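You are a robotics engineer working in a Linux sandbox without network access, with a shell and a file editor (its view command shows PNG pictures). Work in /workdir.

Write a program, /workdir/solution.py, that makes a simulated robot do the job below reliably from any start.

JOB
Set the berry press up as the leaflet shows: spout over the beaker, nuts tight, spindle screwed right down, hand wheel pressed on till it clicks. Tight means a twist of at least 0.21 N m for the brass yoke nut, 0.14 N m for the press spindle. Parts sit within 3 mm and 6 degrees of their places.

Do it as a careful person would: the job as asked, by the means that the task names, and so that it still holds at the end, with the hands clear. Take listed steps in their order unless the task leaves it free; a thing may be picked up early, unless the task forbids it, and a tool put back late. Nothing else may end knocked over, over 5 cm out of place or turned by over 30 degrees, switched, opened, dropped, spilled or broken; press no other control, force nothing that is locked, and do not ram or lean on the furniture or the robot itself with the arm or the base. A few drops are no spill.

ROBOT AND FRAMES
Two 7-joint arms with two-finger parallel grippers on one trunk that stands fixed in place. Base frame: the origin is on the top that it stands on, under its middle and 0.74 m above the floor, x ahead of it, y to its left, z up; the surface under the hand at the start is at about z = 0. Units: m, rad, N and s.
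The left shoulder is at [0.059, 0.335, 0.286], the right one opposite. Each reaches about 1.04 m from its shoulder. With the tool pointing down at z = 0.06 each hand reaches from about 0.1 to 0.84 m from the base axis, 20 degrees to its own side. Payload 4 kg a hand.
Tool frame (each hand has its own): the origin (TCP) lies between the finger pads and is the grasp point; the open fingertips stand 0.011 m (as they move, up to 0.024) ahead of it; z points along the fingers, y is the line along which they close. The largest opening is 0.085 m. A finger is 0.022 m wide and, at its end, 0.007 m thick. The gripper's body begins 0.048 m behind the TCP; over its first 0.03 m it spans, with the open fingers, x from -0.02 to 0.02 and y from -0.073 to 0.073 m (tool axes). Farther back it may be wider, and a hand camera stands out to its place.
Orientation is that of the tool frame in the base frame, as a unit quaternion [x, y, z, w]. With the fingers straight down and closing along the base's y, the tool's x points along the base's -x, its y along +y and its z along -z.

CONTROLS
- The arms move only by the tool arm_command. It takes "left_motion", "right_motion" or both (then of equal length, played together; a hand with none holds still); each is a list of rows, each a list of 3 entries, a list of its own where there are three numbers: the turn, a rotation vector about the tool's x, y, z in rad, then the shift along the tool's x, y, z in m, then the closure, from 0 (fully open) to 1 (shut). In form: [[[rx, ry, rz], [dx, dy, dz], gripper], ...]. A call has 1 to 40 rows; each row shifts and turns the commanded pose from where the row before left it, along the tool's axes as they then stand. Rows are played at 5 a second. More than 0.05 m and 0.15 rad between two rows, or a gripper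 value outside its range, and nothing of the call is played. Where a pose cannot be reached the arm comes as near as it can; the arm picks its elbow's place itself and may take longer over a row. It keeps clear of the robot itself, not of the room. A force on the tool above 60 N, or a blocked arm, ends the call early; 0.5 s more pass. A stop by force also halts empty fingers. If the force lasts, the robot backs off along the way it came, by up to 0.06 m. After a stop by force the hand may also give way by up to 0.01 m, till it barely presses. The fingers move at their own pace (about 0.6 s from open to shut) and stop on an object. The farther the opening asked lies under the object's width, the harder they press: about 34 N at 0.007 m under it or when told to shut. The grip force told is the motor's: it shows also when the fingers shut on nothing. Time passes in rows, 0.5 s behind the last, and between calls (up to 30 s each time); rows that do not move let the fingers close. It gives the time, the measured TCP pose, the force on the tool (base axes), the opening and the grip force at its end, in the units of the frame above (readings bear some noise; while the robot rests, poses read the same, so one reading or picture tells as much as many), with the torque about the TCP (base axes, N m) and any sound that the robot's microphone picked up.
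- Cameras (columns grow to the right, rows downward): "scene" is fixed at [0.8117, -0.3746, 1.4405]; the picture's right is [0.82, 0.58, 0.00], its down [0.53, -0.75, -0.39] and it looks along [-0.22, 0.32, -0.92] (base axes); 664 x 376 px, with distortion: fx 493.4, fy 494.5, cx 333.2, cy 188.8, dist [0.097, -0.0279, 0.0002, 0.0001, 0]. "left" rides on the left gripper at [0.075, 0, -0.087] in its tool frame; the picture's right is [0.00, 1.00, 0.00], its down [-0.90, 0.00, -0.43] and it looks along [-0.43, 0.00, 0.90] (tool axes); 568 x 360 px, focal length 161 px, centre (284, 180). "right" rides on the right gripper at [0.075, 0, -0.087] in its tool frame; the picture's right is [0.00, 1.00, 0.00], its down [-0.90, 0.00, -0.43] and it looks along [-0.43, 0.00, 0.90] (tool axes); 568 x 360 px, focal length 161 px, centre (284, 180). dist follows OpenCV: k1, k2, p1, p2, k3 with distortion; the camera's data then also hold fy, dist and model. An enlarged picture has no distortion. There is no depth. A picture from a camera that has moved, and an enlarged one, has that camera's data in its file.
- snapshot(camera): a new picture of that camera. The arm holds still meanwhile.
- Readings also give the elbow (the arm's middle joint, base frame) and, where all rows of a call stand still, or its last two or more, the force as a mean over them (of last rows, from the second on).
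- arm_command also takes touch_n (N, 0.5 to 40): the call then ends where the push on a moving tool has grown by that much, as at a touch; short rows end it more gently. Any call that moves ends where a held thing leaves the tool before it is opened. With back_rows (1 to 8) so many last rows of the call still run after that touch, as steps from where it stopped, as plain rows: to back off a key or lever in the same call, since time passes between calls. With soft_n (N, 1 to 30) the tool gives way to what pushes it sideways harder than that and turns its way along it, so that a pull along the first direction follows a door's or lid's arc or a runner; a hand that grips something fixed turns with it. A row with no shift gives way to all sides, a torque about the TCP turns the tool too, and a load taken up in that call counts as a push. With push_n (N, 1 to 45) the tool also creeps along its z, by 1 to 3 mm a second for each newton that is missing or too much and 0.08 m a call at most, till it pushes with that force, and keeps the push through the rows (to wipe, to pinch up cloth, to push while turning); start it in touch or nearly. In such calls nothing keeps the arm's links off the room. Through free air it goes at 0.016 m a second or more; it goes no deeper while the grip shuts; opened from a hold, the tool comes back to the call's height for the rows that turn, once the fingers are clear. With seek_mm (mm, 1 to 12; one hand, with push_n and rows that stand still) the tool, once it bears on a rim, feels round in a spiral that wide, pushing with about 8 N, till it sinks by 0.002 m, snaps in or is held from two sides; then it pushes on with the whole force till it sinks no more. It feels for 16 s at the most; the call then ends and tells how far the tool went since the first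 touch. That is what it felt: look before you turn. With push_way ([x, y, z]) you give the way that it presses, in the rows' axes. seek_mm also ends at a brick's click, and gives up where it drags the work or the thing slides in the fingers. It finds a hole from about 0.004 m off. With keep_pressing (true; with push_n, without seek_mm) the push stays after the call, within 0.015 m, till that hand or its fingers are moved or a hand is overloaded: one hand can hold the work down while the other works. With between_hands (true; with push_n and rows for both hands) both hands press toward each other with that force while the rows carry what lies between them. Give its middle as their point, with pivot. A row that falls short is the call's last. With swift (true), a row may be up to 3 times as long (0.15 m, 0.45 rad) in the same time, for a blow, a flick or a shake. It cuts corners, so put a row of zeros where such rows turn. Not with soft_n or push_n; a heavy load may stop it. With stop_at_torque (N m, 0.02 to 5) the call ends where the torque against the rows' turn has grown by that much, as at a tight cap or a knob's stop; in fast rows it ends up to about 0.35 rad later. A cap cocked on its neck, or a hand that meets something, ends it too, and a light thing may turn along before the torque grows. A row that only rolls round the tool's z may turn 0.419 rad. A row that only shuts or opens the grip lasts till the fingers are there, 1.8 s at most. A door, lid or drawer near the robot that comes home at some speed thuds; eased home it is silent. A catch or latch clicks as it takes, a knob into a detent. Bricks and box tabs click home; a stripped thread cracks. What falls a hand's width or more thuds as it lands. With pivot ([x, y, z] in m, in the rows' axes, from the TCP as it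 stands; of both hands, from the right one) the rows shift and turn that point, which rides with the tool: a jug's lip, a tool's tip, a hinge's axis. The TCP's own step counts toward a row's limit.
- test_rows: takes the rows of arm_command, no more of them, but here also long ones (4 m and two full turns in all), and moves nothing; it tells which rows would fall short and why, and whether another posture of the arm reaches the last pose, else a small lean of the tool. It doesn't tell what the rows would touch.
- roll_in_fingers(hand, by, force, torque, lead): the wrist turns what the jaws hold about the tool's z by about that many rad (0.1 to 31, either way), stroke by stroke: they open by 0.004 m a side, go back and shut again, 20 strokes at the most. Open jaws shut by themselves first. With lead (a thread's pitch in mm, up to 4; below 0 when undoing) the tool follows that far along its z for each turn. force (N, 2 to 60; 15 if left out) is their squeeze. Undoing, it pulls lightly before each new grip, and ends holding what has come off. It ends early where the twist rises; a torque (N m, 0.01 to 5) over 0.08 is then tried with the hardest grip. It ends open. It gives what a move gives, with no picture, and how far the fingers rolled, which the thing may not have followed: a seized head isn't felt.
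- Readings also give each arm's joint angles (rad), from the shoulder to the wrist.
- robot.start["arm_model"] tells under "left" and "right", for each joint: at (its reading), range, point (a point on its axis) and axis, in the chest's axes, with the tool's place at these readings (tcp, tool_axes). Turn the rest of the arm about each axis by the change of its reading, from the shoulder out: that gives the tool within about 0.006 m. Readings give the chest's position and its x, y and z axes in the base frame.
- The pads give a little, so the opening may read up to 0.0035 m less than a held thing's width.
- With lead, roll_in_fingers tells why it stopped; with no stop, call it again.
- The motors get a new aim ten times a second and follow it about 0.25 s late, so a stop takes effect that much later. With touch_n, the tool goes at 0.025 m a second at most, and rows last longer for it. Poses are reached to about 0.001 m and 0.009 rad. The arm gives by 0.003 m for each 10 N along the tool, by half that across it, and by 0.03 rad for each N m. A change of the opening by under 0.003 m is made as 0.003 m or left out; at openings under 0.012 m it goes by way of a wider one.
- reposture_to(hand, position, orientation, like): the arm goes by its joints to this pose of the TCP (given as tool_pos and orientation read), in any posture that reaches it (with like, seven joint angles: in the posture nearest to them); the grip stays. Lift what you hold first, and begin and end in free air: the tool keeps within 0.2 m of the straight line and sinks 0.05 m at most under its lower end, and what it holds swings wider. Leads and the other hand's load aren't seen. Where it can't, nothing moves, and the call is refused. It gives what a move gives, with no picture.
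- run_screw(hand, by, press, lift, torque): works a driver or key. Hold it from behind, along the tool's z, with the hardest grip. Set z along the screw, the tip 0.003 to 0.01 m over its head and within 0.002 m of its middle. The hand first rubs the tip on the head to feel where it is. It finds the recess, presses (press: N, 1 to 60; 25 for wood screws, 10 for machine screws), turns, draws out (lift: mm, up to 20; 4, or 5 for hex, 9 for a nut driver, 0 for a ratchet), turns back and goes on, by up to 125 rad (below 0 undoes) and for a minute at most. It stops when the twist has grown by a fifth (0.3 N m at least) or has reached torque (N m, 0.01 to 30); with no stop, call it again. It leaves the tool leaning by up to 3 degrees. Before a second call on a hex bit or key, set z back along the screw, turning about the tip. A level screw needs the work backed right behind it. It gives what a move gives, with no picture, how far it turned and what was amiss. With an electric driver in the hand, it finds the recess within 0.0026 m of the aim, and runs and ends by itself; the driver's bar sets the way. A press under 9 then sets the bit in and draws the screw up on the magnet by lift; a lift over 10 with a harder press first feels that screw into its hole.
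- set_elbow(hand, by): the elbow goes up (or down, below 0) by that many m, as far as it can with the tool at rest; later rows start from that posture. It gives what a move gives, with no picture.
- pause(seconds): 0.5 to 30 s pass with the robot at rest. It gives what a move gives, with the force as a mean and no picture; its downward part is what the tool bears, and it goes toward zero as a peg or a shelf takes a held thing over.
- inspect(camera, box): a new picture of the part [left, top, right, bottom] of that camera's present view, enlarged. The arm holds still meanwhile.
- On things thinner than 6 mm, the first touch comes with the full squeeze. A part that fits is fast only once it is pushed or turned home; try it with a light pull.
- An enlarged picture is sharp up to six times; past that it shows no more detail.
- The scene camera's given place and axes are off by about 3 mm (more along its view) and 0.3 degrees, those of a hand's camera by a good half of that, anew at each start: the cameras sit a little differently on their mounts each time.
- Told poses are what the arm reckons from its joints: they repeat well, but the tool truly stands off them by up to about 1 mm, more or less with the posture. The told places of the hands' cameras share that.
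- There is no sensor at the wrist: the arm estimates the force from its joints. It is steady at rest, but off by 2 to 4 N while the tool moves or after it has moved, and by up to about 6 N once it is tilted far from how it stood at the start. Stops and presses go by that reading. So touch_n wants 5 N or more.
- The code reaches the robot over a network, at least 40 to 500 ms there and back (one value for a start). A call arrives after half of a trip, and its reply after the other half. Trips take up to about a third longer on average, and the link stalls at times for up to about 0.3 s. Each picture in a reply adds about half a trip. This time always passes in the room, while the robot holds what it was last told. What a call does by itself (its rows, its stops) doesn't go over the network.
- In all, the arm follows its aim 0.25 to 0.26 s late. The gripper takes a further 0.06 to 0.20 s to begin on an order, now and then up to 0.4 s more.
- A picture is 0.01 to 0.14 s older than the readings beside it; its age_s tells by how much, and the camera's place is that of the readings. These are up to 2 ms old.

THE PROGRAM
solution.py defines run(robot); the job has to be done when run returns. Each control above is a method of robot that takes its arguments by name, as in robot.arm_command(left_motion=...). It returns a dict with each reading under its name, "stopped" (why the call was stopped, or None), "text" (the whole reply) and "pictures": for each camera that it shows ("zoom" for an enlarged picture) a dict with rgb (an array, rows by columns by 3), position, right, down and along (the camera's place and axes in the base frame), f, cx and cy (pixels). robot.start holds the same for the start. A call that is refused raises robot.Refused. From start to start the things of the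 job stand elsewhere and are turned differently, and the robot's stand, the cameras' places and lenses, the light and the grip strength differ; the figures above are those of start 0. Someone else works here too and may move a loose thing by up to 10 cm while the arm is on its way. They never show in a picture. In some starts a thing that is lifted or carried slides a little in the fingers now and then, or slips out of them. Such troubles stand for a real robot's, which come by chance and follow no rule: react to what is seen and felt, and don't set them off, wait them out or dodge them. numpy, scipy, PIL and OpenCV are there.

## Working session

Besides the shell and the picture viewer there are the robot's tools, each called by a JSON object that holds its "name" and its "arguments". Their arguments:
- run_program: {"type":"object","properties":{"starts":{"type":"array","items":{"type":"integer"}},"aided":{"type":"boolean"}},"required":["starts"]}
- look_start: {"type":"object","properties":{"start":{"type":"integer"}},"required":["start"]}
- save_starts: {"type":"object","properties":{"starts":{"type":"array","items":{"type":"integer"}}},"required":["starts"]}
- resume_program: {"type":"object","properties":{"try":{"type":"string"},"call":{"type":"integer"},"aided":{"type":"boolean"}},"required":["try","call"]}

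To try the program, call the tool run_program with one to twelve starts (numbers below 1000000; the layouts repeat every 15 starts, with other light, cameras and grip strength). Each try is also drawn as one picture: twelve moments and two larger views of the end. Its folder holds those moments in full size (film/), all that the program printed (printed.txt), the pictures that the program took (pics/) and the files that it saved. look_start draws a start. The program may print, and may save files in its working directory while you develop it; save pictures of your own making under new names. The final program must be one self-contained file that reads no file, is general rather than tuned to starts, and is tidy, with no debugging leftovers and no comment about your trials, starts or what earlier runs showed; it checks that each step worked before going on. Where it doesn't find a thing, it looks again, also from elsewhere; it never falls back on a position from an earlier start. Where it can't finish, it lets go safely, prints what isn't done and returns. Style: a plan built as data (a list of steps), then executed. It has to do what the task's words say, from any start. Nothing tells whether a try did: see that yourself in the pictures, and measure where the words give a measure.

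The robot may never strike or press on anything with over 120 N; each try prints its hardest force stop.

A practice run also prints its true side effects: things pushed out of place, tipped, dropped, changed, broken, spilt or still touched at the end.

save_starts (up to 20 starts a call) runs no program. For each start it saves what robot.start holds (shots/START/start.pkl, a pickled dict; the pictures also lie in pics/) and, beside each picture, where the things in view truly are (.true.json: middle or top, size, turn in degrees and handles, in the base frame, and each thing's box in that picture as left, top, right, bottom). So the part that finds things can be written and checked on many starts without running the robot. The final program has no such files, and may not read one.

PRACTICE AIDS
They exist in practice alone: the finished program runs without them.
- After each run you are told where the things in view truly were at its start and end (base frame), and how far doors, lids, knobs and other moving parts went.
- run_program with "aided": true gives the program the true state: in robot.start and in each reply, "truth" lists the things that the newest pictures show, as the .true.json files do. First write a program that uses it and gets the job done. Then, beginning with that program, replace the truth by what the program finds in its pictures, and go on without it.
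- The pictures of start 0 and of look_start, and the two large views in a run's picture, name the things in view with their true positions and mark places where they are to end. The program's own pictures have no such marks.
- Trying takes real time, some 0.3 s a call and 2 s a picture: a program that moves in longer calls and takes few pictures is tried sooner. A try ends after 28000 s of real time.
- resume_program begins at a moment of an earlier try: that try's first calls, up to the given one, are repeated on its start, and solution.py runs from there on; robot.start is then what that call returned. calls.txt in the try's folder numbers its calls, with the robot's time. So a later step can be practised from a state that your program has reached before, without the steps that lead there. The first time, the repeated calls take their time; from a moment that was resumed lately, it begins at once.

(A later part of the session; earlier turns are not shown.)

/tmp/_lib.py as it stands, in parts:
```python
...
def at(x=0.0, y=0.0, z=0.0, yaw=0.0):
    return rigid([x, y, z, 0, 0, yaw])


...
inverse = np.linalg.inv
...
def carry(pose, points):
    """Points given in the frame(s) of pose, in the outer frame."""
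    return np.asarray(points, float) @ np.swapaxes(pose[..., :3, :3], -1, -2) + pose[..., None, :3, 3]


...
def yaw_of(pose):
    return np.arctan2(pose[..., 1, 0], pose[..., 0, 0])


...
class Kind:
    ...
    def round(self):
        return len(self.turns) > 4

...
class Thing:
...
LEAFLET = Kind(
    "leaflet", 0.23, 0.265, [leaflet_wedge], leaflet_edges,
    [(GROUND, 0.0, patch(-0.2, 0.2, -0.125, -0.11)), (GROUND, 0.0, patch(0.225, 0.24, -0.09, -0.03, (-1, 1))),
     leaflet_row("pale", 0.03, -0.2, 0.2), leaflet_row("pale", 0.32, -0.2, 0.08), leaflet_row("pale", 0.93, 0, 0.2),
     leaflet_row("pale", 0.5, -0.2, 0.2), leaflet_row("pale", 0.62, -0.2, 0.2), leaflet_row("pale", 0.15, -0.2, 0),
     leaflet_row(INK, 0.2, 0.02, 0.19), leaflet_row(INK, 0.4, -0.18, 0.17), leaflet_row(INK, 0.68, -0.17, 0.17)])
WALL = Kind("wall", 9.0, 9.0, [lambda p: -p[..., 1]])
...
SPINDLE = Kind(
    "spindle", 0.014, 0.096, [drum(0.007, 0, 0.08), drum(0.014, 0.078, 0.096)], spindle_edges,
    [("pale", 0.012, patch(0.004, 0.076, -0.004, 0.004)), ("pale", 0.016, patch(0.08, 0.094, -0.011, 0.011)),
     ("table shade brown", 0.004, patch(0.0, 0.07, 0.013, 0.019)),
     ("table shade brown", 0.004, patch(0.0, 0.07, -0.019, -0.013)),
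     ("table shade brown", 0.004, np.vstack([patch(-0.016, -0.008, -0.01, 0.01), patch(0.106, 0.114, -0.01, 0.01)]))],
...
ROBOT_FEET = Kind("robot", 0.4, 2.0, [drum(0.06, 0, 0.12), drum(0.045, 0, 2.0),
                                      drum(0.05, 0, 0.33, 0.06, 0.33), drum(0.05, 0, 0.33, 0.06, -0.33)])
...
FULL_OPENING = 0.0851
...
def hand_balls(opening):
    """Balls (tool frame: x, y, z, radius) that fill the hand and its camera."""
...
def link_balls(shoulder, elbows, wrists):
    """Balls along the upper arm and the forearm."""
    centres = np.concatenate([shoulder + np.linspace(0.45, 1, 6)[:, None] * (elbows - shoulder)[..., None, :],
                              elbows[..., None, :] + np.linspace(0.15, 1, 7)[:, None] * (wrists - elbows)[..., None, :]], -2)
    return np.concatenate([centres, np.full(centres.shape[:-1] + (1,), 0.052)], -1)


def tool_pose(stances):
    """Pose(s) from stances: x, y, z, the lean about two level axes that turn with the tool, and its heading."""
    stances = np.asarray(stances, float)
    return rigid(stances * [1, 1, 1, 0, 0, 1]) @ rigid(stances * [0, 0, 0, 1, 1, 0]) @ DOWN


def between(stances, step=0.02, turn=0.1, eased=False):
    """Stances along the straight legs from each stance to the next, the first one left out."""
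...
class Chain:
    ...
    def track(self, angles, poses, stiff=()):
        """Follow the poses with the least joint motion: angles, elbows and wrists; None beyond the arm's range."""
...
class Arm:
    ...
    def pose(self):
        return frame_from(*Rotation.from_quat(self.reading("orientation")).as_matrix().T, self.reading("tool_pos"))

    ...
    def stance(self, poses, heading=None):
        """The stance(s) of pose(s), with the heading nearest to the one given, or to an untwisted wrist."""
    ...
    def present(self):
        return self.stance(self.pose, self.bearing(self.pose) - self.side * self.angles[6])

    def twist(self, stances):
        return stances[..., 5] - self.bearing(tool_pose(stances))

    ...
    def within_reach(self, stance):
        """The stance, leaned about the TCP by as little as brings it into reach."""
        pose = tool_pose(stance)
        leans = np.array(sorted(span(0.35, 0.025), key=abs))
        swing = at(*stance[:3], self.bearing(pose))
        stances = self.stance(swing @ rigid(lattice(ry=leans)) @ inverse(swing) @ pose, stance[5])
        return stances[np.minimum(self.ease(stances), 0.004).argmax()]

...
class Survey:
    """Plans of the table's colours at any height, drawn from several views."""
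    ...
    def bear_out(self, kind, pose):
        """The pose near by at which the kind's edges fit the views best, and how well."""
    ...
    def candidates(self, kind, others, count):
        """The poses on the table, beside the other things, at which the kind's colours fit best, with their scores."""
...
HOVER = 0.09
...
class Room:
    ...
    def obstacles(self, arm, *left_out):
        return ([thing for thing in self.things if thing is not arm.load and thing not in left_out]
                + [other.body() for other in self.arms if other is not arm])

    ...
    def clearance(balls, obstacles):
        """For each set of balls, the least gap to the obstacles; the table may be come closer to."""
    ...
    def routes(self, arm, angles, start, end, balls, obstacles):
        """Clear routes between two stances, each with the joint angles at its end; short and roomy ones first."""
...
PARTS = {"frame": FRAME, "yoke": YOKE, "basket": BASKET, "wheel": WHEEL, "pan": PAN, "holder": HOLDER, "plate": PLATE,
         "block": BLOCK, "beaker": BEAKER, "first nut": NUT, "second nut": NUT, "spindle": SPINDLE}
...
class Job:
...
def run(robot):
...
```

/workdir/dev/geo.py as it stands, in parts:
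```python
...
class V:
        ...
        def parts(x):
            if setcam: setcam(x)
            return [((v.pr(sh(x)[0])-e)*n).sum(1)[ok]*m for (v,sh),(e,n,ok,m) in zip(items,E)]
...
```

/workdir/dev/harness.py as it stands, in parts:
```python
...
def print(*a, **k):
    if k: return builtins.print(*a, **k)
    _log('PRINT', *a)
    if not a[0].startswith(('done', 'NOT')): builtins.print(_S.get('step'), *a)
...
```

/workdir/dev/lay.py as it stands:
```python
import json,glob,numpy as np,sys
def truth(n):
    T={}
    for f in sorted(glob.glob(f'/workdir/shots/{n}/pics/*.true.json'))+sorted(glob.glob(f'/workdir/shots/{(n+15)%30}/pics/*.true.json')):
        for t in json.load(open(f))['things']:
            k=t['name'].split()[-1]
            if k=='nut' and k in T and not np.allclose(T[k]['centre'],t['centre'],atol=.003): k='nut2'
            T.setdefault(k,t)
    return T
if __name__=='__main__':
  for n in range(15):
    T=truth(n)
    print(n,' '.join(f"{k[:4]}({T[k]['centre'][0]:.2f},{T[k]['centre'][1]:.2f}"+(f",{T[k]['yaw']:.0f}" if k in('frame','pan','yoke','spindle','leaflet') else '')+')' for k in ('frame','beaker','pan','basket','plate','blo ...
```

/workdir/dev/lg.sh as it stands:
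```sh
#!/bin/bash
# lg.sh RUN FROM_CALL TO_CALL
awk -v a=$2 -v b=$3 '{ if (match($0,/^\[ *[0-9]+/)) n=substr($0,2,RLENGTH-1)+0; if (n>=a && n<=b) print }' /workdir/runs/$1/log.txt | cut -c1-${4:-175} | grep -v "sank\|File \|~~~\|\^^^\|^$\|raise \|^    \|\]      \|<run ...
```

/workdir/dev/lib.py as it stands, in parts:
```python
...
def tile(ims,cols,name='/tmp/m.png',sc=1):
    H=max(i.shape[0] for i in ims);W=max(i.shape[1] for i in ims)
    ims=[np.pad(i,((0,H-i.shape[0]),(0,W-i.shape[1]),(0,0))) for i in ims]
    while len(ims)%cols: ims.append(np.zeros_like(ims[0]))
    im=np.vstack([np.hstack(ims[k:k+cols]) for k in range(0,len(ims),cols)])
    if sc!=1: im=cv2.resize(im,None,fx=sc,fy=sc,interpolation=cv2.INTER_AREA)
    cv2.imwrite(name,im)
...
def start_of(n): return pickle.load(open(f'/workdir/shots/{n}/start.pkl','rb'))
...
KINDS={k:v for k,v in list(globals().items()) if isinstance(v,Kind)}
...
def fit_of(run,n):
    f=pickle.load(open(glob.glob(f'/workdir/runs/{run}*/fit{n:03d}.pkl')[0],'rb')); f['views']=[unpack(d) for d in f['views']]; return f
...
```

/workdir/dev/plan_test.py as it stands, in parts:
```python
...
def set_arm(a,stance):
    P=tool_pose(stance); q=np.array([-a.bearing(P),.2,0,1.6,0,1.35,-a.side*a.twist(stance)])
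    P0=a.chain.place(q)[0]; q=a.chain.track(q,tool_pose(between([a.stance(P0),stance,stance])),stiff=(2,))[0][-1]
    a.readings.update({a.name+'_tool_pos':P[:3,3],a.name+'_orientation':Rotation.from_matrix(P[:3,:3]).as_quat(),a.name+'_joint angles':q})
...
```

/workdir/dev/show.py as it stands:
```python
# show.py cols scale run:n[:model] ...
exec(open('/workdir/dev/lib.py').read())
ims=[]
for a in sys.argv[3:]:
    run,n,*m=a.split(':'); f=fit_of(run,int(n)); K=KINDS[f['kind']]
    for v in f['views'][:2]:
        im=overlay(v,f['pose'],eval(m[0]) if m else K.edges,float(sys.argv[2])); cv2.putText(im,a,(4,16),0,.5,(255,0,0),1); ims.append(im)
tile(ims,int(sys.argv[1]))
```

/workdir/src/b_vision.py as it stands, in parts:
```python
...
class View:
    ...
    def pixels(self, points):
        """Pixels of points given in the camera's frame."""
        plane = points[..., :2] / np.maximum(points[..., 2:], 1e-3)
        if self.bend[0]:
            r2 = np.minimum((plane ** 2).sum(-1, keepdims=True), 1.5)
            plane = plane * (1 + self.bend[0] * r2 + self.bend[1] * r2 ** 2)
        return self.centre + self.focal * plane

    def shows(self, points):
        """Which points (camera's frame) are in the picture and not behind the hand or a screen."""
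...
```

```bash
cd /workdir && dev/lg.sh 023_start50 280 400; echo; dev/lg.sh 023_start54 345 440
```

```text
[280  620.8]   said roll_in_fingers r fingers rolled: 14.835 | strokes: 6 F [-1.2, 0.7, 0.1] z 0.2484
[281  683.0]   said roll_in_fingers r fingers rolled: 13.439 | strokes: 5 F [-1.0, 1.1, -0.6] z 0.2463
[282  747.2]   said roll_in_fingers r fingers rolled: 9.652 | strokes: 6 | stopped: the twist at the wrist rose to the torque asked for F [-1.2, 1.0, 0.6] z 0.2437
[285  815.0]   fit55 check_seat nut s=0.76 moved [-0.2 -0.2  0.4] 0.0deg err [0.1 0.2 0.9] tilt 0.0/0
[285  815.0] STEP 10 stand the spindle in the yoke (real 1316)
[293  830.7]   fit56 locate spindle s=0.43 moved [ 0.8 -6.8  5.5] 9.6deg err [-0.2 -6.7  9.3] tilt 80.9/84
[293  830.7]   fit57 examine spindle holder s=0.71 moved [-0.3 -0.3 -2.2] 0.1deg err [-0.3 -0.3 -2.2] yaw -0.1 tilt 0.0/0
[296  840.7] take spindle right cost 0.45 grasp [ 0.6968 -0.0279  0.0362  0.2616 -0.1602  0.2573] goal [ 0.53   -0.3501  0.0297 -0.     -0.096   1.5708]
[299  852.0]   fit58 locate spindle s=0.47 moved [ 1.9  2.  -0.1] 4.0deg err [ 0.9 -1.6  9.2] tilt 80.8/84
[301  854.4]   fit59 locate spindle s=0.76 moved [ 2.4 -3.2 -1.6] 4.1deg err [ 2.  -1.8  8.5] tilt 79.9/84
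[305  861.3] PRINT   the fingers missed the spindle
[335  898.5]   fit60 shift_frame press frame s=0.54 moved [-3.1 -1.   0. ] 0.6deg err [ 1.7  1.1 -0.3] yaw -0.5 tilt 0.0/0
[335  898.5] survey 61 wall [0.436 0.45 ] -1.1
[341  917.4]   fit62 locate spindle s=0.55 moved [ 4.3 -5.2  1.6] 9.1deg err [-0.5  2.3  9.6] tilt 75.7/84
[341  917.4]   fit63 examine spindle holder s=0.80 moved [-0.6 -0.8 -3.5] 0.2deg err [-0.6 -0.8 -3.5] yaw -0.2 tilt 0.0/0
[343  923.3] take spindle left cost 1.18 grasp [ 0.7441  0.0196  0.0442  0.5118 -0.137  -2.8892] goal [ 0.4806 -0.0194  0.2846 -0.      1.1345 -2.4194]
[345  923.3]   said arm_command l the left upper arm leant on something, up to 25 N | stops so far: 1 | stopped in row 22 (left hand): the arm was blocked F [-2.5, -0.5, 1.2] 
[345  930.2] PRINT   the left arm was stopped on its way: stopped in row 22 (left hand): the arm was blocked; the commanded pose is now the measured one
[346  930.2]   said arm_command l the left upper arm leant on something, up to 8 N | stops so far: 1 F [-0.7, -0.7, 0.4] z 0.2384
[347  931.3]   said arm_command l the left upper arm leant on something, up to 16 N | stops so far: 1 F [-1.8, 0.1, -1.2] z 0.2854
[349  934.0]   said arm_command l stops so far: 1 F [-2.8, -1.7, 0.0] z 0.3798
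[349  939.0] take spindle right cost 0.43 grasp [ 0.7072 -0.007   0.0389 -0.0042 -0.2488  0.4337] goal [ 0.53   -0.3352  0.0311 -0.     -0.096   1.5708]
[351  939.0]   said arm_command r stops so far: 1 F [-2.0, 1.3, 0.8] z 0.1265
[352  952.1]   fit64 locate spindle s=0.63 moved [ 1.4 -2.2  0.5] 2.5deg err [0.2 1.9 9.6] tilt 76.4/84
[353  952.1]   said arm_command r stops so far: 1 F [-2.1, 1.5, -0.2] z 0.073
[354  954.5]   fit65 locate spindle s=0.60 moved [ 0.2  3.4 -0.1] 3.1deg err [1.4 3.  9.3] tilt 76.5/84
[355  954.5]   said arm_command r stops so far: 1 F [-1.4, 0.6, 0.1] z 0.0383
[356  957.8]   said arm_command r stops so far: 1 F [-1.2, 1.2, 0.0] z 0.0396
[357  958.9]   said arm_command r stops so far: 1 F [-0.8, 1.2, 0.5] z 0.0387
[358  959.9]   said arm_command r stops so far: 1 F [-1.7, 1.3, -0.1] z 0.039
[359  961.0]   said arm_command r stops so far: 1 F [-1.5, 1.2, 3.8] z 0.0417
[359  962.5] PRINT   the fingers missed the spindle
[360  962.5]   said arm_command r stops so far: 1 F [-0.9, 0.2, 4.4] z 0.0411
[361  963.7]   said arm_command r stops so far: 1 F [-1.4, 0.4, -0.1] z 0.087
[362  966.4]   said arm_command r stops so far: 1 F [-1.1, 0.9, -0.4] z 0.0906
[364  967.5]   said arm_command r stops so far: 1 F [-1.2, 0.4, -0.2] z 0.3773
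[365  973.1]   said arm_command r stops so far: 1 F [-1.9, 0.1, 0.2] z 0.3796
[367  974.2]   said arm_command l stops so far: 1 F [-1.8, 0.7, 0.0] z 0.3348
[370  978.0]   said arm_command l stops so far: 1 F [-1.0, 0.3, 1.0] z 0.3322
[373  981.7]   said arm_command l stops so far: 1 F [-2.7, 1.0, 0.2] z 0.3088
[376  984.4]   said arm_command l stops so far: 1 F [-3.9, -1.0, -0.9] z 0.3789
[378  987.7]   said arm_command r stops so far: 1 F [-1.0, 0.8, -0.3] z 0.3321
[381  991.3]   said arm_command r stops so far: 1 F [-2.2, 1.3, -0.1] z 0.3333
[384  994.6]   said arm_command r stops so far: 1 F [-1.7, 1.7, 0.5] z 0.3317
[387  997.7]   said arm_command r stops so far: 1 F [-2.4, 0.9, -1.6] z 0.3096
[390 1000.3]   said arm_command r stops so far: 1 F [-1.2, 0.8, 0.5] z 0.3793
[391 1004.2]   fit66 shift_frame press frame s=0.58 moved [0.4 0.2 0. ] 0.3deg err [ 2.4  0.2 -0.2] yaw -0.2 tilt 0.0/0
[391 1004.2] survey 67 wall [0.436 0.45 ] -1.1
[393 1004.2]   said arm_command l stops so far: 1 F [-2.7, 2.0, 1.1] z 0.1113
[396 1012.9]   said arm_command l stops so far: 1 F [-2.8, -0.5, 0.4] z 0.2207
[397 1018.8]   said arm_command l stops so far: 1 F [-1.3, 0.1, 3.7] z 0.1304
[398 1024.3]   fit68 locate spindle s=0.54 moved [-81.8 -45.1  -5.7] 177.2deg err [-2.2  2.5 -1. ] tilt 79.7/84
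[398 1024.3]   fit69 examine spindle holder s=0.61 moved [-1.6 -2.7 -1. ] 0.2deg err [-1.6 -2.7 -1. ] yaw -0.2 tilt 0.0/0
[400 1024.3]   said arm_command l stops so far: 1 F [-0.4, -0.9, -0.3] z 0.3804
[400 1030.7] take spindle right cost 0.47 grasp [ 0.7213 -0.0034  0.0315  0.0013 -0.1794  0.3935] goal [ 0.53   -0.3203  0.0325 -0.     -0.096   1.5708]

[345  790.0]   said roll_in_fingers r fingers rolled: 15.882 | strokes: 6 F [-1.0, 0.5, 0.0] z 0.2472
[346  862.0]   said roll_in_fingers r fingers rolled: 6.475 | strokes: 4 | stopped: the twist at the wrist rose to the torque asked for F [-0.9, 0.1, -0.1] z 0.2462
[349  908.4]   fit66 check_seat nut s=0.82 moved [-0.7 -1.2  0.5] 0.0deg err [ 1. -1.  1.] tilt 0.0/0
[349  908.4] STEP 10 stand the spindle in the yoke (real 1502)
[358  922.5]   fit67 locate spindle s=0.57 moved [-0.  -5.5 -8.2] 7.0deg err [ 0.7 -1.5 -1. ] tilt 78.0/78
[358  922.5]   fit68 examine spindle holder s=0.52 moved [-1.8 -1.9 -1.4] 0.2deg err [ 0.2 -0.9 -1.4] yaw 0.2 tilt 0.0/0
[360  927.8] take spindle right cost 0.73 grasp [ 0.4696 -0.2057  0.0392 -0.0026 -0.4019  0.5577] goal [ 0.3663 -0.0657  0.2875 -0.      0.9599  2.3154]
[363  931.3]   fit69 locate spindle s=0.82 moved [0.4 0.6 0.9] 0.3deg err [ 1.  -0.7 -0.3] tilt 78.3/78
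[365  933.4]   fit70 locate spindle s=0.87 moved [ 0.  -0.2  0.5] 0.2deg err [ 1.  -0.9  0.4] tilt 78.1/78
[368  937.8]   said arm_command r stopped in row 6 (right hand): the held thing left the tool F [-1.9, -0.5, 0.0] z 0.0743
[368  939.4] PRINT   the right arm was stopped on its way: stopped in row 6 (right hand): the held thing left the tool; the commanded pose is now the measured one
[368  939.4]   let go at z 0.0392 F [-1.9 -0.5  0. ]
[372  946.3] take spindle right cost 0.29 grasp [ 0.4696 -0.2096  0.073   0.2714 -0.5562  0.4209] goal [ 0.3874 -0.0886  0.2902 -0.      0.7854 -0.8262]
[375  950.2]   fit71 locate spindle s=0.34 moved [-4.4 -9.9  0.9] 1.0deg err [ -2.1 -11.7  34.2] tilt 79.0/78
[375  950.2] PRINT   the spindle is not where it was seen
[396  973.3]   fit72 shift_frame press frame s=0.65 moved [-0.9  1.7  0. ] 2.1deg err [ 1.   0.3 -0.2] yaw 1.3 tilt 0.0/0
[396  973.3] survey 73 wall [ 0.794 -0.068] -90.0
[402  986.2]   fit74 locate spindle s=0.18 moved [ 30.6 -98.2   3.2] 173.2deg err [ 54.8 289.9   8.9] tilt 79.8/78
[402  986.2] PRINT   the spindle is not where it was seen
[430 1019.2]   fit75 shift_frame press frame s=0.56 moved [ 3.8 -4.4  0. ] 2.0deg err [ 1.8 -0.2 -0.3] yaw 0.0 tilt 0.0/0
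[430 1019.2] survey 76 wall [ 0.794 -0.068] -90.0
[437 1034.2]   fit77 locate spindle s=0.26 moved [15.9  7.9  4.4] 7.0deg err [ 77.8 287.8  -5.4] tilt 91.2/78
[437 1034.2] PRINT   the spindle is not where it was seen
```

```bash
cd /workdir && cat dev/lib.py | head -60; python3 dev/show.py 3 1.0 023_start50:56 023_start50:59 023_start50:62 023_start50:65
```

```text
import sys,pickle,glob,os
src=''.join(open(f).read() for f in sorted(glob.glob('/workdir/src/[a-y]_*.py')))
open('/tmp/_lib.py','w').write(src)
exec(compile(src,'/tmp/_lib.py','exec'))
np.set_printoptions(precision=4, suppress=True, linewidth=200)
def oldfix(f):
    f=pickle.load(open('/workdir/dev/'+f,'rb')); return LENS@rigid(np.r_[f[:3],-f[3:6]])
def lview(l,lens):
    return View(l[4],l[2]@lens,l[2],l[3])
def overlay(view,pose,model,sc=1,col=(0,255,0),im=None):
    if im is None: im=cv2.resize(view.rgb,None,fx=sc,fy=sc,interpolation=cv2.INTER_CUBIC)[...,::-1].copy()
    rel=inverse(view.camera)@pose
    e=visible_edges(view,rel,model)
    for u,v in (view.pixels(carry(rel,e[:,:3]))+.5)*sc-.5:
        cv2.circle(im,(int(round(u*8)),int(round(v*8))),7,col,-1,cv2.LINE_AA,3)
    return im
def tile(ims,cols,name='/tmp/m.png',sc=1):
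    H=max(i.shape[0] for i in ims);W=max(i.shape[1] for i in ims)
    ims=[np.pad(i,((0,H-i.shape[0]),(0,W-i.shape[1]),(0,0))) for i in ims]
    while len(ims)%cols: ims.append(np.zeros_like(ims[0]))
    im=np.vstack([np.hstack(ims[k:k+cols]) for k in range(0,len(ims),cols)])
    if sc!=1: im=cv2.resize(im,None,fx=sc,fy=sc,interpolation=cv2.INTER_AREA)
    cv2.imwrite(name,im)
def unwrap(view,pose,z0,z1,r,res=1e-4):
    eye=(inverse(pose)@view.camera)[:3,3]; s=np.array([-eye[1],eye[0],0]); s/=norm(s)
    Z,S=np.meshgrid(np.arange(z0,z1,res),np.arange(-r,r,res))
    P=S[...,None]*s+Z[...,None]*UP
    im=view.sample(view.rgb,view.pixels(carry(inverse(view.camera)@pose,P.reshape(-1,3)).reshape(P.shape)))[...,::-1].copy()
    for z in np.arange(np.ceil(z0/.005)*.005,z1,.005): cv2.line(im,(int(round((z-z0)/res)),0),(int(round((z-z0)/res)),8+6*(round(z/.005)%2==0)),(255,0,0),1)
    return im
sys.path.insert(0,'/workdir/dev')
from lay import truth as truth_of
def start_of(n): return pickle.load(open(f'/workdir/shots/{n}/start.pkl','rb'))
def tool_of(st,h):
    P=np.eye(4); P[:3,:3]=Rotation.from_quat(st[h+'_orientation']).as_matrix(); P[:3,3]=st[h+'_tool_pos']; return P
def tpose(T,k):
    t=T[k]; P=at(t['centre'][0],t['centre'][1],0,np.radians(t['yaw']))
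    return P@at(y={'frame':0.035,'pan':0.0135}.get(k,0))
def old_views(tag):
    L=pickle.load(open('/workdir/runs/005_start4/log.pkl','rb')); out=[]
    for l in L:
        if l[0]==tag:
            P=np.eye(4); P[:3,3]=l[2][0]; P[:3,:3]=l[2][1]
            out.append(View(l[3],P@oldfix('fix4b.pkl' if l[1][0]=='r' else 'fix4l.pkl'),P,.085))
    return out
def refine(views,make,g0,pose,names=None,reach=.001,yaw=False):
    """make(g)->model; per-view xy offsets with prior"""
    g=np.array(g0,float); n=len(g); x=np.zeros(n+3+2*len(views)); x[:n]=g
    def rel(x,i): return inverse(views[i].camera)@pose@at(x[n]+x[n+3+2*i],x[n+1]+x[n+4+2*i],0,x[n+2])
    for w in (2,1.5,1,.7,.5):
        F=[];M=[]
        for i,v in enumerate(views):
            eye=inverse(rel(x,i))[:3,3]; e=make(x[:n])(eye); m=v.shows(carry(rel(x,i),e[:,:3])); M.append((eye,m)); F.append(v.find_edges(rel(x,i),e[m],reach*w))
        res=lambda x:np.concatenate([((v.pixels(carry(rel(x,i),make(x[:n])(M[i][0])[M[i][1],:3]))-F[i][0])*F[i][1]).sum(1)*F[i][2] for i,v in enumerate(views)])
        ok=np.concatenate([f[3] for f in F])
        for it in range(3):
            r=res(x); W=ok/(1+(r/(reach*w/4))**2)/(1.5e-4**2)/8
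            J=np.array([(res(x+1e-5*e)-r)/1e-5 for e in np.eye(len(x))]).T
            st=np.r_[[.002]*n,.003,.003,.03 if yaw else 1e-6,[.0003]*(2*len(views))]**-2; x0=np.r_[g0,np.zeros(len(x)-n)]
            x-=np.linalg.solve(J.T*W@J+np.diag(st),J.T*W@r+st*(x-x0))
```

View /tmp/m.png

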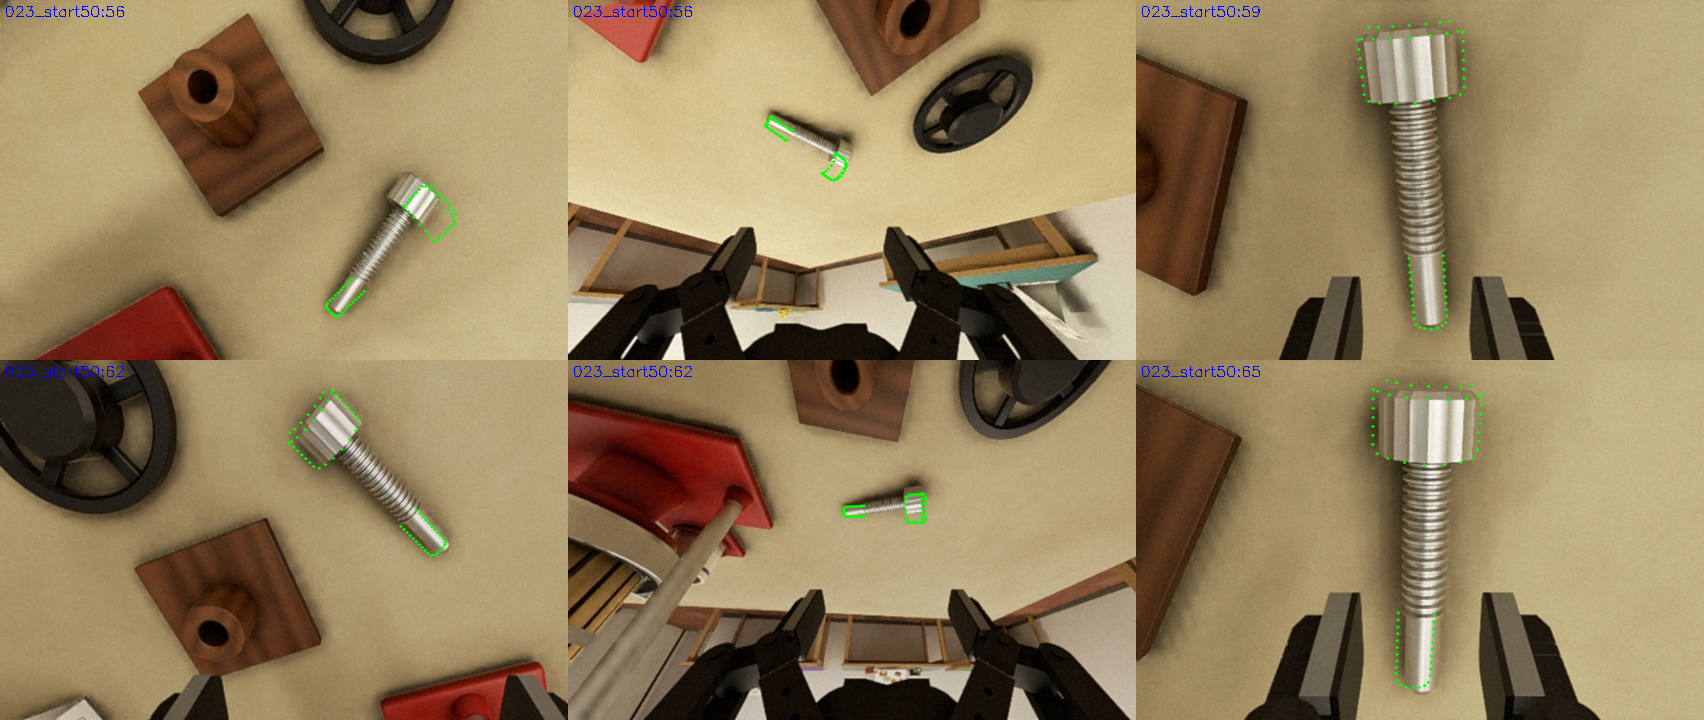

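```bash
cd /workdir && sed -n 60,120p dev/lib.py; cat dev/sv2.py; python3 - <<'E'
exec(open('/workdir/dev/lib.py').read())
for n in range(15):
    T=truth_of(n); s=T['spindle']; h=T.get('holder')
    print(n, s['centre'], s['tilt'], s['yaw'], h and (h['centre'],h['size'],h['yaw']))
E
```

```text
            x-=np.linalg.solve(J.T*W@J+np.diag(st),J.T*W@r+st*(x-x0))
    print('g',np.round(x[:n]*1000,2),'pose',x[n:n+3],'support',(ok&(abs(r)<3e-4)).mean().round(2))
    return x[:n],pose@at(x[n],x[n+1],0,x[n+2])
KINDS={k:v for k,v in list(globals().items()) if isinstance(v,Kind)}
def unpack(d):
    v=View(dict(rgb=cv2.imdecode(d['png'],1),f=d['focal'][0],fy=d['focal'][1],cx=d['centre'][0]+.5,cy=d['centre'][1]+.5,dist=d['bend']),d['camera'],d['tool'],d['opening'],[Thing(KINDS[k],p) for k,p in d['screens']])
    for k,x in d.get('more',{}).items(): setattr(v,k,x)
    return v
def fit_of(run,n):
    f=pickle.load(open(glob.glob(f'/workdir/runs/{run}*/fit{n:03d}.pkl')[0],'rb')); f['views']=[unpack(d) for d in f['views']]; return f
import re
def all_fits(pattern,want=lambda f:True):
    for p in sorted(glob.glob(f'/workdir/runs/{pattern}/fit*.pkl')):
        f=pickle.load(open(p,'rb'))
        if 'kind' in f and want(f):
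            f['views']=[unpack(d) for d in f['views']]; f['id']=p.split('/')[-2].replace('_start','_')+':'+str(int(p[-7:-4])); yield f
def true_pose(f,near=None):
    K=KINDS[f['kind']]; near=f['pose'] if near is None else near; off=[0,{FRAME:-.035,PAN:-.0135}.get(K,0),K.height/2]
    ts=[t for t in f['truth'] if t['name'].split()[-1]==K.name.split()[-1]]
    if not ts: return None
    t=min(ts,key=lambda t:norm(t['centre']-carry(near,[off])[0]))
    if K.round: P=near.copy(); P[:3,3]+=t['centre']-carry(near,[off])[0]; return P
    y=np.radians(t['yaw']); y=yaw_of(near)+wrap((y-yaw_of(near))*len(K.turns))/len(K.turns)
    return at(*t['centre'],y)@at(*-np.array(off))
# sv2.py run-glob [fit number]: survey check on logged survey views
exec(open('/workdir/dev/sv.py').read().replace("if __name__=='__main__':","if 0:"))
for r in sorted(sum((glob.glob('/workdir/runs/'+g) for g in sys.argv[1:]),[])):
    f=fit_of(r.split('/')[-1],2); n=int(r.split('start')[1]); S=Survey(f['views']); T=truth_of(n%15)
    things=[Thing(K,P) for K,P in zip((ROBOT_FEET,LEAFLET,WALL),f['fixtures'])]; out=f'{n:2d} '; t0=time.time()
    for k,K in list(KS.items())[1:]:
        C=[(s,)+S.bear_out(K,P) for P,s in S.candidates(K,things,12)]
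        def err(P):
            c=carry(P,[[0,0,.048]])[0] if K is SPINDLE else P[:3,3]
            return min(norm(c[:2]-tpose(T,q)[:2,3]) for q in (('nut','nut2') if K is NUT else (k,)))
        m=lambda c:c[0]**2*(c[2]+.15)
        g=max(C,key=m); b=max([c for c in C if norm(c[1][:3,3]-g[1][:3,3])>.02 and (K is not NUT or err(c[1])>.02)],key=m)
        a=0 if K.round else np.degrees(wrap((yaw_of(g[1])-yaw_of(tpose(T,k)))*len(K.turns))/len(K.turns))
        out+=f"{k[:3]} {m(b)/m(g)*100:2.0f}% {err(g[1])*1000:.0f}{'!!' if err(g[1])>.008 else ''}{f'({a:.0f})' if abs(a)>5 else ''} "
        if K is SPINDLE: out+=f'{g[0]:.2f},{g[2]:.2f}/{b[0]:.2f},{b[2]:.2f} d{norm(b[1][:3,3]-g[1][:3,3]):.2f}'
        things.append(Thing(K,g[1]))
    print(out,f'{time.time()-t0:.0f}s',flush=True)
0 [0.72, 0.145, 0.011] 84 -117.0 ([0.744, 0.039, 0.02], [0.08, 0.08, 0.04], 1.0)
1 [0.728, 0.094, 0.015] 78 176.0 ([0.728, 0.041, 0.02], [0.08, 0.08, 0.04], 25.0)
2 [0.261, -0.006, 0.011] 84 150.0 ([0.32, -0.1, 0.02], [0.08, 0.08, 0.04], 180.0)
3 [0.385, -0.159, 0.011] 84 94.0 ([0.42, -0.1, 0.02], [0.08, 0.08, 0.04], 180.0)
4 [0.488, -0.263, 0.015] 91 -44.0 ([0.45, -0.23, 0.02], [0.08, 0.08, 0.04], -90.0)
5 [0.716, -0.011, 0.01] 84 -95.0 ([0.68, 0.1, 0.02], [0.08, 0.08, 0.04], 0.0)
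6 [0.744, 0.174, 0.011] 84 -75.0 ([0.68, 0.1, 0.02], [0.08, 0.08, 0.04], 0.0)
7 [0.725, 0.06, 0.017] 81 169.0 ([0.707, 0.026, 0.02], [0.08, 0.08, 0.04], 15.0)
8 [0.323, -0.044, 0.01] 84 -57.0 ([0.32, -0.1, 0.02], [0.08, 0.08, 0.04], -180.0)
9 [0.503, -0.184, 0.015] 78 75.0 ([0.45, -0.23, 0.02], [0.08, 0.08, 0.04], -90.0)
10 [0.673, 0.061, 0.015] 78 -47.0 ([0.713, 0.112, 0.02], [0.08, 0.08, 0.04], -32.0)
11 [0.461, 0.005, 0.011] 84 -6.0 ([0.37, -0.1, 0.02], [0.08, 0.08, 0.04], 180.0)
12 [0.628, -0.181, 0.011] 84 169.0 ([0.552, -0.198, 0.02], [0.08, 0.08, 0.04], -45.0)
13 [0.731, 0.095, 0.015] 91 -50.0 ([0.68, 0.1, 0.02], [0.08, 0.08, 0.04], 0.0)
14 [0.293, -0.102, 0.018] 84 29.0 ([0.32, -0.1, 0.02], [0.08, 0.08, 0.04], -180.0)
```

```bash
cd /workdir && cat > /tmp/t.py <<'E'
exec(open('/workdir/dev/lib.py').read())
f=fit_of('023_start54',73)
t=[t for t in f['truth'] if t['name'].endswith('spindle')]; print(t); print(f['things']['spindle'][:3,3], f['things']['holder'][:3,3])
c=np.array([0.503,-0.184,0.015]); ims=[]
for v in f['views']:
    p=carry(inverse(v.camera),[c])
    if v.shows(p)[0]:
        u=v.pixels(p)[0]; im=cv2.getRectSubPix(v.rgb,(100,100),tuple(map(float,u)))[...,::-1]; ims.append(cv2.resize(im,None,fx=3,fy=3,interpolation=cv2.INTER_CUBIC))
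tile(ims,4)
S=Survey(f['views']); things=[Thing(K,P) for K,P in zip((ROBOT_FEET,LEAFLET,WALL),f['fixtures'])]
for P,s in S.candidates(SPINDLE,things+[Thing(PARTS[k],p) for k,p in f['things'].items() if k in('wheel','holder','frame')],8):
    P2,e=S.bear_out(SPINDLE,P); print(carry(P2,[[0,0,.048]])[0],round(s,2),round(e,2))
E
python3 /tmp/t.py
```

```text
[{'name': 'press spindle', 'centre': [0.502, -0.182, 0.015], 'size': [0.028, 0.028, 0.096], 'yaw': 90.0, 'tilt': 78, 'foot_top_z': [-0.013, 0.043]}]
[0.5451 0.1628 0.0122] [ 0.451 -0.233  0.   ]
[0.5589 0.1171 0.0168] 0.68 0.19
[ 0.5866 -0.3014  0.0168] 0.67 0.11
[ 0.5775 -0.2844  0.0168] 0.66 0.1
[0.5847 0.1386 0.0108] 0.65 0.22
[0.5761 0.1035 0.0168] 0.64 0.0
[0.5681 0.1377 0.0168] 0.64 0.09
[ 0.5788 -0.2887  0.0168] 0.63 0.19
[0.5753 0.1139 0.0108] 0.63 0.03
```

View /tmp/m.png

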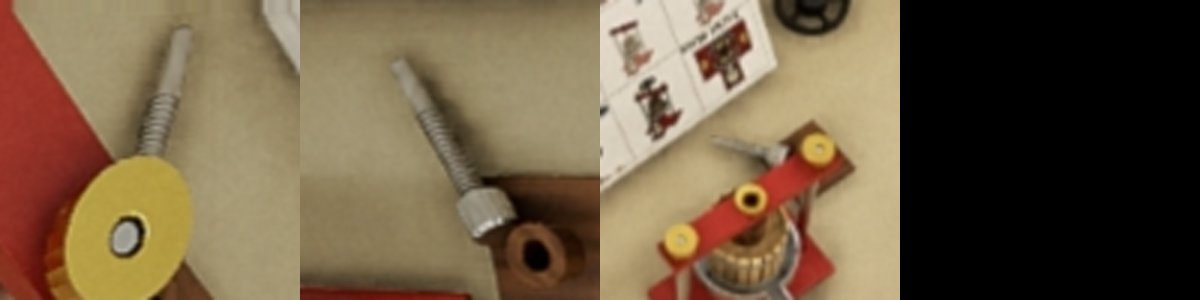

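```bash
cd /workdir && ls runs/023_start50 | grep -v fit; sed -n 340,350p runs/023_start50/calls.txt | cut -c1-300; ls runs/023_start50/film; grep -l "leant\|leans\|touched" runs/023*/log.txt; grep -h "leant" runs/0*/log.txt | cut -c1-200; cat dev/plan_test.py
```

```text
calls.txt
film
film.png
log.txt
pics
printed.txt
solution.py
state0.pkl
state1.pkl
state10.pkl
state11.pkl
state12.pkl
state13.pkl
state2.pkl
state3.pkl
state4.pkl
state5.pkl
state6.pkl
state7.pkl
state8.pkl
state9.pkl
340 917.4 s arm_command
341 917.5 s inspect
342 918.7 s test_rows
343 923.3 s arm_command
344 925.2 s test_rows
345 930.2 s arm_command
346 931.3 s arm_command
347 934.0 s arm_command
348 934.1 s test_rows
349 939.0 s arm_command
350 946.7 s test_rows
00_0s.png
01_40s.png
02_76s.png
03_100s.png
04_150s.png
05_217s.png
06_304s.png
07_512s.png
08_854s.png
09_998s.png
10_1117s.png
11_1342s.png
runs/023_start50/log.txt
[345  923.3]   said arm_command l the left upper arm leant on something, up to 25 N | stops so far: 1 | stopped in row 22 (left hand): the arm was blocked F [-2.5, -0.5, 1.2] z 0.2384
[346  930.2]   said arm_command l the left upper arm leant on something, up to 8 N | stops so far: 1 F [-0.7, -0.7, 0.4] z 0.2384
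[347  931.3]   said arm_command l the left upper arm leant on something, up to 16 N | stops so far: 1 F [-1.8, 0.1, -1.2] z 0.2854
exec(open('/workdir/dev/lib.py').read())
import time
NAMES={'first nut':'nut','second nut':'nut2'}
def set_arm(a,stance):
    P=tool_pose(stance); q=np.array([-a.bearing(P),.2,0,1.6,0,1.35,-a.side*a.twist(stance)])
    P0=a.chain.place(q)[0]; q=a.chain.track(q,tool_pose(between([a.stance(P0),stance,stance])),stiff=(2,))[0][-1]
    a.readings.update({a.name+'_tool_pos':P[:3,3],a.name+'_orientation':Rotation.from_matrix(P[:3,:3]).as_quat(),a.name+'_joint angles':q})
def mock(n,rng=None):
    class R: start=start_of(n); Refused=KeyError
    j=Job(R); T=truth_of(n%15); L=tpose(T,'leaflet')
    wall=at(*L[:2,3],0,round(yaw_of(L)/(np.pi/4))*np.pi/4)@at(y=.11)
    j.room.things+=[Thing(LEAFLET,L),Thing(WALL,wall)]; j.fixtures=list(j.room.things)
    for k,K in PARTS.items():
        P=tpose(T,NAMES.get(k,k))
        if K is SPINDLE:
            t=T['spindle']; P=at(*t['centre'],np.radians(t['yaw']+90))@pitched(np.radians(min(t['tilt'],180-t['tilt'])))@at(z=-.048)@at(yaw=np.pi)
        j.parts[k]=Thing(K,P)
    j.room.things+=list(j.parts.values())
    g=grid(np.arange(0.2, 0.8, 0.03), span(0.54, 0.03), [0]); d=carry(inverse(wall),g)[:,1]; j.free_ground=g[(d<-.08)&(d>-.7)]
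    for a in j.arms: j.room.choose_rest(a,j.parts['frame'].pose); set_arm(a,a.rest)
    return j
def desc(w,t): 
    g=w.arm.stance(w.grasp(t)); s=w.arm.stance(w.goal@w.grip.pose)
    return f"{w.arm.name[0].upper()}{np.degrees(norm(g[3:5])):.0f}/{np.degrees(norm(s[3:5])):.0f}({w.cost:.1f})"
def test(j,tag):
    t0=time.time(); out=f'{tag:>2} '
    for st in PLAN:
        t=j.parts[st.part]
        if not isinstance(st,Put): continue
        out+=st.part[:3]+':'
        for _ in range(3):
            p=Planner(j.room,t); w=p.direct(st.seat(j),st.drop+.012,[])
            if w: out+=desc(w,t)+' '; break
            w=p.aside(st.seat(j),j.free_spots(t),[])
            if not w: out+='FAIL!!! '; break
            out+=desc(w,t)+'>'; t.pose=w.goal
        t.pose=st.seat(j); t.fitted=True
        if t.kind is SPINDLE: t.pose=raised(t.pose,-.012)
    print(out,f'{time.time()-t0:.0f}s',flush=True)
if __name__=='__main__':
    for n in map(int,sys.argv[1:]): test(mock(n),n)
```

```bash
cd /workdir && cat >> dev/plan_test.py <<'E'
def from_state(run,i):
    st=pickle.load(open(f'/workdir/runs/{run}/state{i}.pkl','rb')); n=int(run.split('start')[1])
    class R: start=dict(start_of(n%15),**st['start']); Refused=KeyError
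    j=Job(R); j.fixtures=[Thing(KINDS[k],p) for k,p in st['fixtures']]; j.parts={k:Thing(PARTS[k],*v) for k,v in st['parts'].items()}
    j.room.things=j.fixtures+list(j.parts.values()); j.free_ground=st['ground']
    for a,v in zip(j.arms,st['arms']): a.lens,a.rest,a.closure=v; set_arm(a,a.rest)
    return j
E
cat > /tmp/t.py <<'E'
__name__='x'
exec(open('/workdir/dev/plan_test.py').read())
j=from_state('023_start50',10); a=j.arms[0]
print([ (t.kind.name,t.pose[:2,3],np.degrees(yaw_of(t.pose)).round(1)) for t in j.fixtures]); print(truth_of(5)['leaflet'])
g=tool_pose([0.7441,0.0196,0.0442,0.5118,-0.137,-2.8892]); h=a.within_reach(a.stance(g@at(z=-HOVER)))
print('rest',a.rest,a.angles,'hover',h,a.twist(h))
obs=j.room.obstacles(a)
for route,after in itertools.islice(j.room.routes(a,a.angles,a.present(),h,hand_balls(FULL_OPENING),obs),1):
    print(np.array(route)); path=between([a.present(),*route],.045,.14,eased=True); q,e,w=a.chain.track(a.angles,tool_pose(path))
    for i in range(0,len(path),2): print(i,path[i,:3],q[i].round(2),e[i],[round(float(j.room.clearance(link_balls(a.shoulder,e[i],w[i]),[o])),3) for o in j.fixtures[1:]])
E
python3 /tmp/t.py
```

```text
[('robot', array([0., 0.]), np.float64(0.0)), ('leaflet', array([0.436, 0.308]), np.float64(0.0)), ('wall', array([0.436, 0.45 ]), np.float64(-1.1))]
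{'name': 'press leaflet', 'centre': [0.44, 0.311, 0.133], 'size': [0.42, 0.193, 0.265], 'yaw': 2.0, 'tilt': 0, 'foot_top_z': [0.0, 0.265], 'box': [281, 0, 478, 288]}
rest [ 0.3877  0.3012  0.38    0.      0.     -0.0873] [ 0.0834  0.0354  0.      1.5885 -0.      1.5178  0.0033] hover [ 0.7445  0.0651  0.1219  0.4801 -0.2089 -2.8691] -2.7124305778911184
[[ 0.7445  0.0651  0.16    0.4909 -0.185  -2.8758]
 [ 0.7445  0.0651  0.1219  0.4801 -0.2089 -2.8691]]
0 [0.3935 0.2974 0.3765] [ 0.09  0.05 -0.01  1.59  0.01  1.5   0.03] [0.0807 0.3335 0.706 ] [0.05, 0.05]
2 [0.4223 0.2784 0.3587] [ 0.13  0.11 -0.05  1.58  0.05  1.43  0.17] [0.1059 0.3295 0.7041] [0.05, 0.05]
4 [0.451  0.2593 0.341 ] [ 0.16  0.16 -0.09  1.57  0.09  1.35  0.32] [0.1286 0.3246 0.7009] [0.05, 0.05]
6 [0.4798 0.2403 0.3232] [ 0.17  0.22 -0.13  1.57  0.12  1.25  0.49] [0.1495 0.3202 0.6969] [0.05, 0.05]
8 [0.5086 0.2213 0.3055] [ 0.16  0.27 -0.16  1.57  0.14  1.15  0.67] [0.1698 0.3173 0.6918] [0.05, 0.05]
10 [0.5374 0.2022 0.2877] [ 0.14  0.32 -0.21  1.57  0.15  1.05  0.87] [0.1913 0.3168 0.6854] [0.05, 0.05]
12 [0.5661 0.1832 0.27  ] [ 0.1   0.39 -0.26  1.55  0.14  0.96  1.09] [0.2161 0.3201 0.6765] [0.05, 0.05]
14 [0.5949 0.1641 0.2523] [ 0.04  0.46 -0.33  1.51  0.12  0.89  1.32] [0.2458 0.3285 0.6634] [0.05, 0.05]
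16 [0.6237 0.1451 0.2345] [-0.03  0.56 -0.42  1.45  0.11  0.85  1.57] [0.2813 0.3424 0.6436] [0.05, 0.05]
18 [0.6524 0.126  0.2168] [-0.08  0.69 -0.52  1.34  0.11  0.87  1.82] [0.3219 0.3588 0.614 ] [0.05, 0.041]
20 [0.6812 0.107  0.199 ] [-0.11  0.83 -0.61  1.17  0.12  0.95  2.06] [0.3655 0.3712 0.5724] [0.05, 0.028]
22 [0.71   0.0879 0.1813] [-0.09  1.   -0.68  0.93  0.15  1.11  2.29] [0.4093 0.3696 0.5174] [0.05, 0.029]
24 [0.7388 0.0689 0.1635] [ 0.01  1.21 -0.72  0.51  0.17  1.4   2.54] [0.4502 0.3385 0.4438] [0.05, 0.05]
26 [0.7445 0.0651 0.1515] [ 0.05  1.28 -0.73  0.37  0.17  1.49  2.6 ] [0.4614 0.3158 0.4119] [0.049, 0.05]
28 [0.7445 0.0651 0.1219] [ 0.05  1.32 -0.72  0.37  0.17  1.47  2.61] [0.4664 0.3146 0.3947] [0.041, 0.05]
```

```bash
cd /workdir && cat > solution.py <<'E'
def run(robot):
    s = robot.start
    for k in ("left_joint angles", "left_elbow", "left_tool_pos", "left_orientation", "text"):
        print(k, s[k])
    robot.snapshot(camera="scene")
    robot.snapshot(camera="right")
    robot.snapshot(camera="left")
E
```

```text
(no output)
```

{"name": "resume_program", "arguments": {"try": "023_start50", "call": 345, "aided": true}}

```text
start 50: the program ran to its end; ended at 931 s after 3 calls; force stops 0; side effects: none; picture: runs/024_start50/film.png
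truly, at the start (base frame, m): berry press frame middle [0.49, -0.045, 0.116], turned -3.0 degrees; juice beaker middle [0.387, -0.198, 0.028], turned 132.0 degrees; juice pan middle [0.217, 0.038, 0.016], turned 175.0 degrees; currant basket middle [0.718, -0.102, 0.038], turned -85.0 degrees; press plate middle [0.749, -0.224, 0.014], turned -144.0 degrees; pressure block middle [0.556, 0.12, 0.015], turned 71.0 degrees; press yoke middle [0.275, 0.151, 0.011], turned -3.0 degrees; brass yoke nut middle [0.342, 0.002, 0.009], turned 111.0 degrees; brass yoke nut middle [0.411, 0.121, 0.009], turned 71.0 degrees; press spindle middle [0.716, -0.011, 0.01], turned -95.0 degrees; black hand wheel middle [0.796, 0.124, 0.014], turned -162.0 degrees; press leaflet middle [0.44, 0.311, 0.133], turned 2.0 degrees; spindle holder middle [0.68, 0.1, 0.02], turned 0.0 degrees
truly, at the end (base frame, m): berry press frame middle [0.49, -0.044, 0.116], turned -3.0 degrees; juice beaker middle [0.487, -0.097, 0.042], turned 114.0 degrees; juice pan middle [0.492, -0.022, 0.094], turned 1.0 degrees; currant basket middle [0.492, -0.009, 0.127], turned -133.0 degrees; press plate middle [0.492, -0.01, 0.153], turned -117.0 degrees; pressure block middle [0.492, -0.009, 0.166], turned 38.0 degrees; press yoke middle [0.491, -0.01, 0.211], turned -3.0 degrees; brass yoke nut middle [0.569, -0.013, 0.224], turned -36.0 degrees; brass yoke nut middle [0.414, -0.006, 0.224], turned 28.0 degrees; press spindle middle [0.715, -0.006, 0.01], turned 144.0 degrees; black hand wheel middle [0.796, 0.124, 0.014], turned -162.0 degrees; press leaflet middle [0.44, 0.311, 0.133], turned 2.0 degrees; spindle holder middle [0.68, 0.1, 0.02], turned 0.0 degrees
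left_joint angles [-0.253, 0.393, -0.386, 1.707, -0.197, 0.834, 2.152]
left_elbow [0.2132, 0.3748, 0.675]
left_tool_pos [0.5472, 0.2233, 0.2388]
left_orientation [-0.479, 0.858, -0.187, 0.016]
text t: 930.2
left_tool_pos: [0.5472, 0.2233, 0.2388]
left_orientation: [-0.479, 0.858, -0.187, 0.016]
left_wrist_force: [-2.5, -0.5, 1.2]
left_moment: [0.12, -0.13, 0.23]
left_opening: 0.0852
left_grasp_force: 0.0
left_joint angles: [-0.253, 0.393, -0.386, 1.707, -0.197, 0.834, 2.152]
left_elbow: [0.2132, 0.3748, 0.675]
right_tool_pos: [0.3578, -0.4692, 0.3791]
right_orientation: [0.976, -0.218, 0.0, 0.0]
right_wrist_force: [-0.9, 1.6, 0.3]
right_moment: [-0.24, -0.15, -0.21]
right_opening: 0.0852
right_grasp_force: 0.0
right_joint angles: [0.335, 0.019, 0.805, 1.613, -0.016, 1.515, 0.031]
right_elbow: [0.0749, -0.333, 0.7062]
left joints allow a turn about the tool's z of: [2.094, -5.76]
the left upper arm leant on something, up to 25 N
chest position: [0.0, 0.0001, 0.2857]
chest axes: [[1.0, -0.0001, 0.0], [0.0001, 1.0, 0.0001], [0.0, -0.0001, 1.0]]
stops so far: 1
stopped in row 22 (left hand): the arm was blocked; the commanded pose is now the measured one
```

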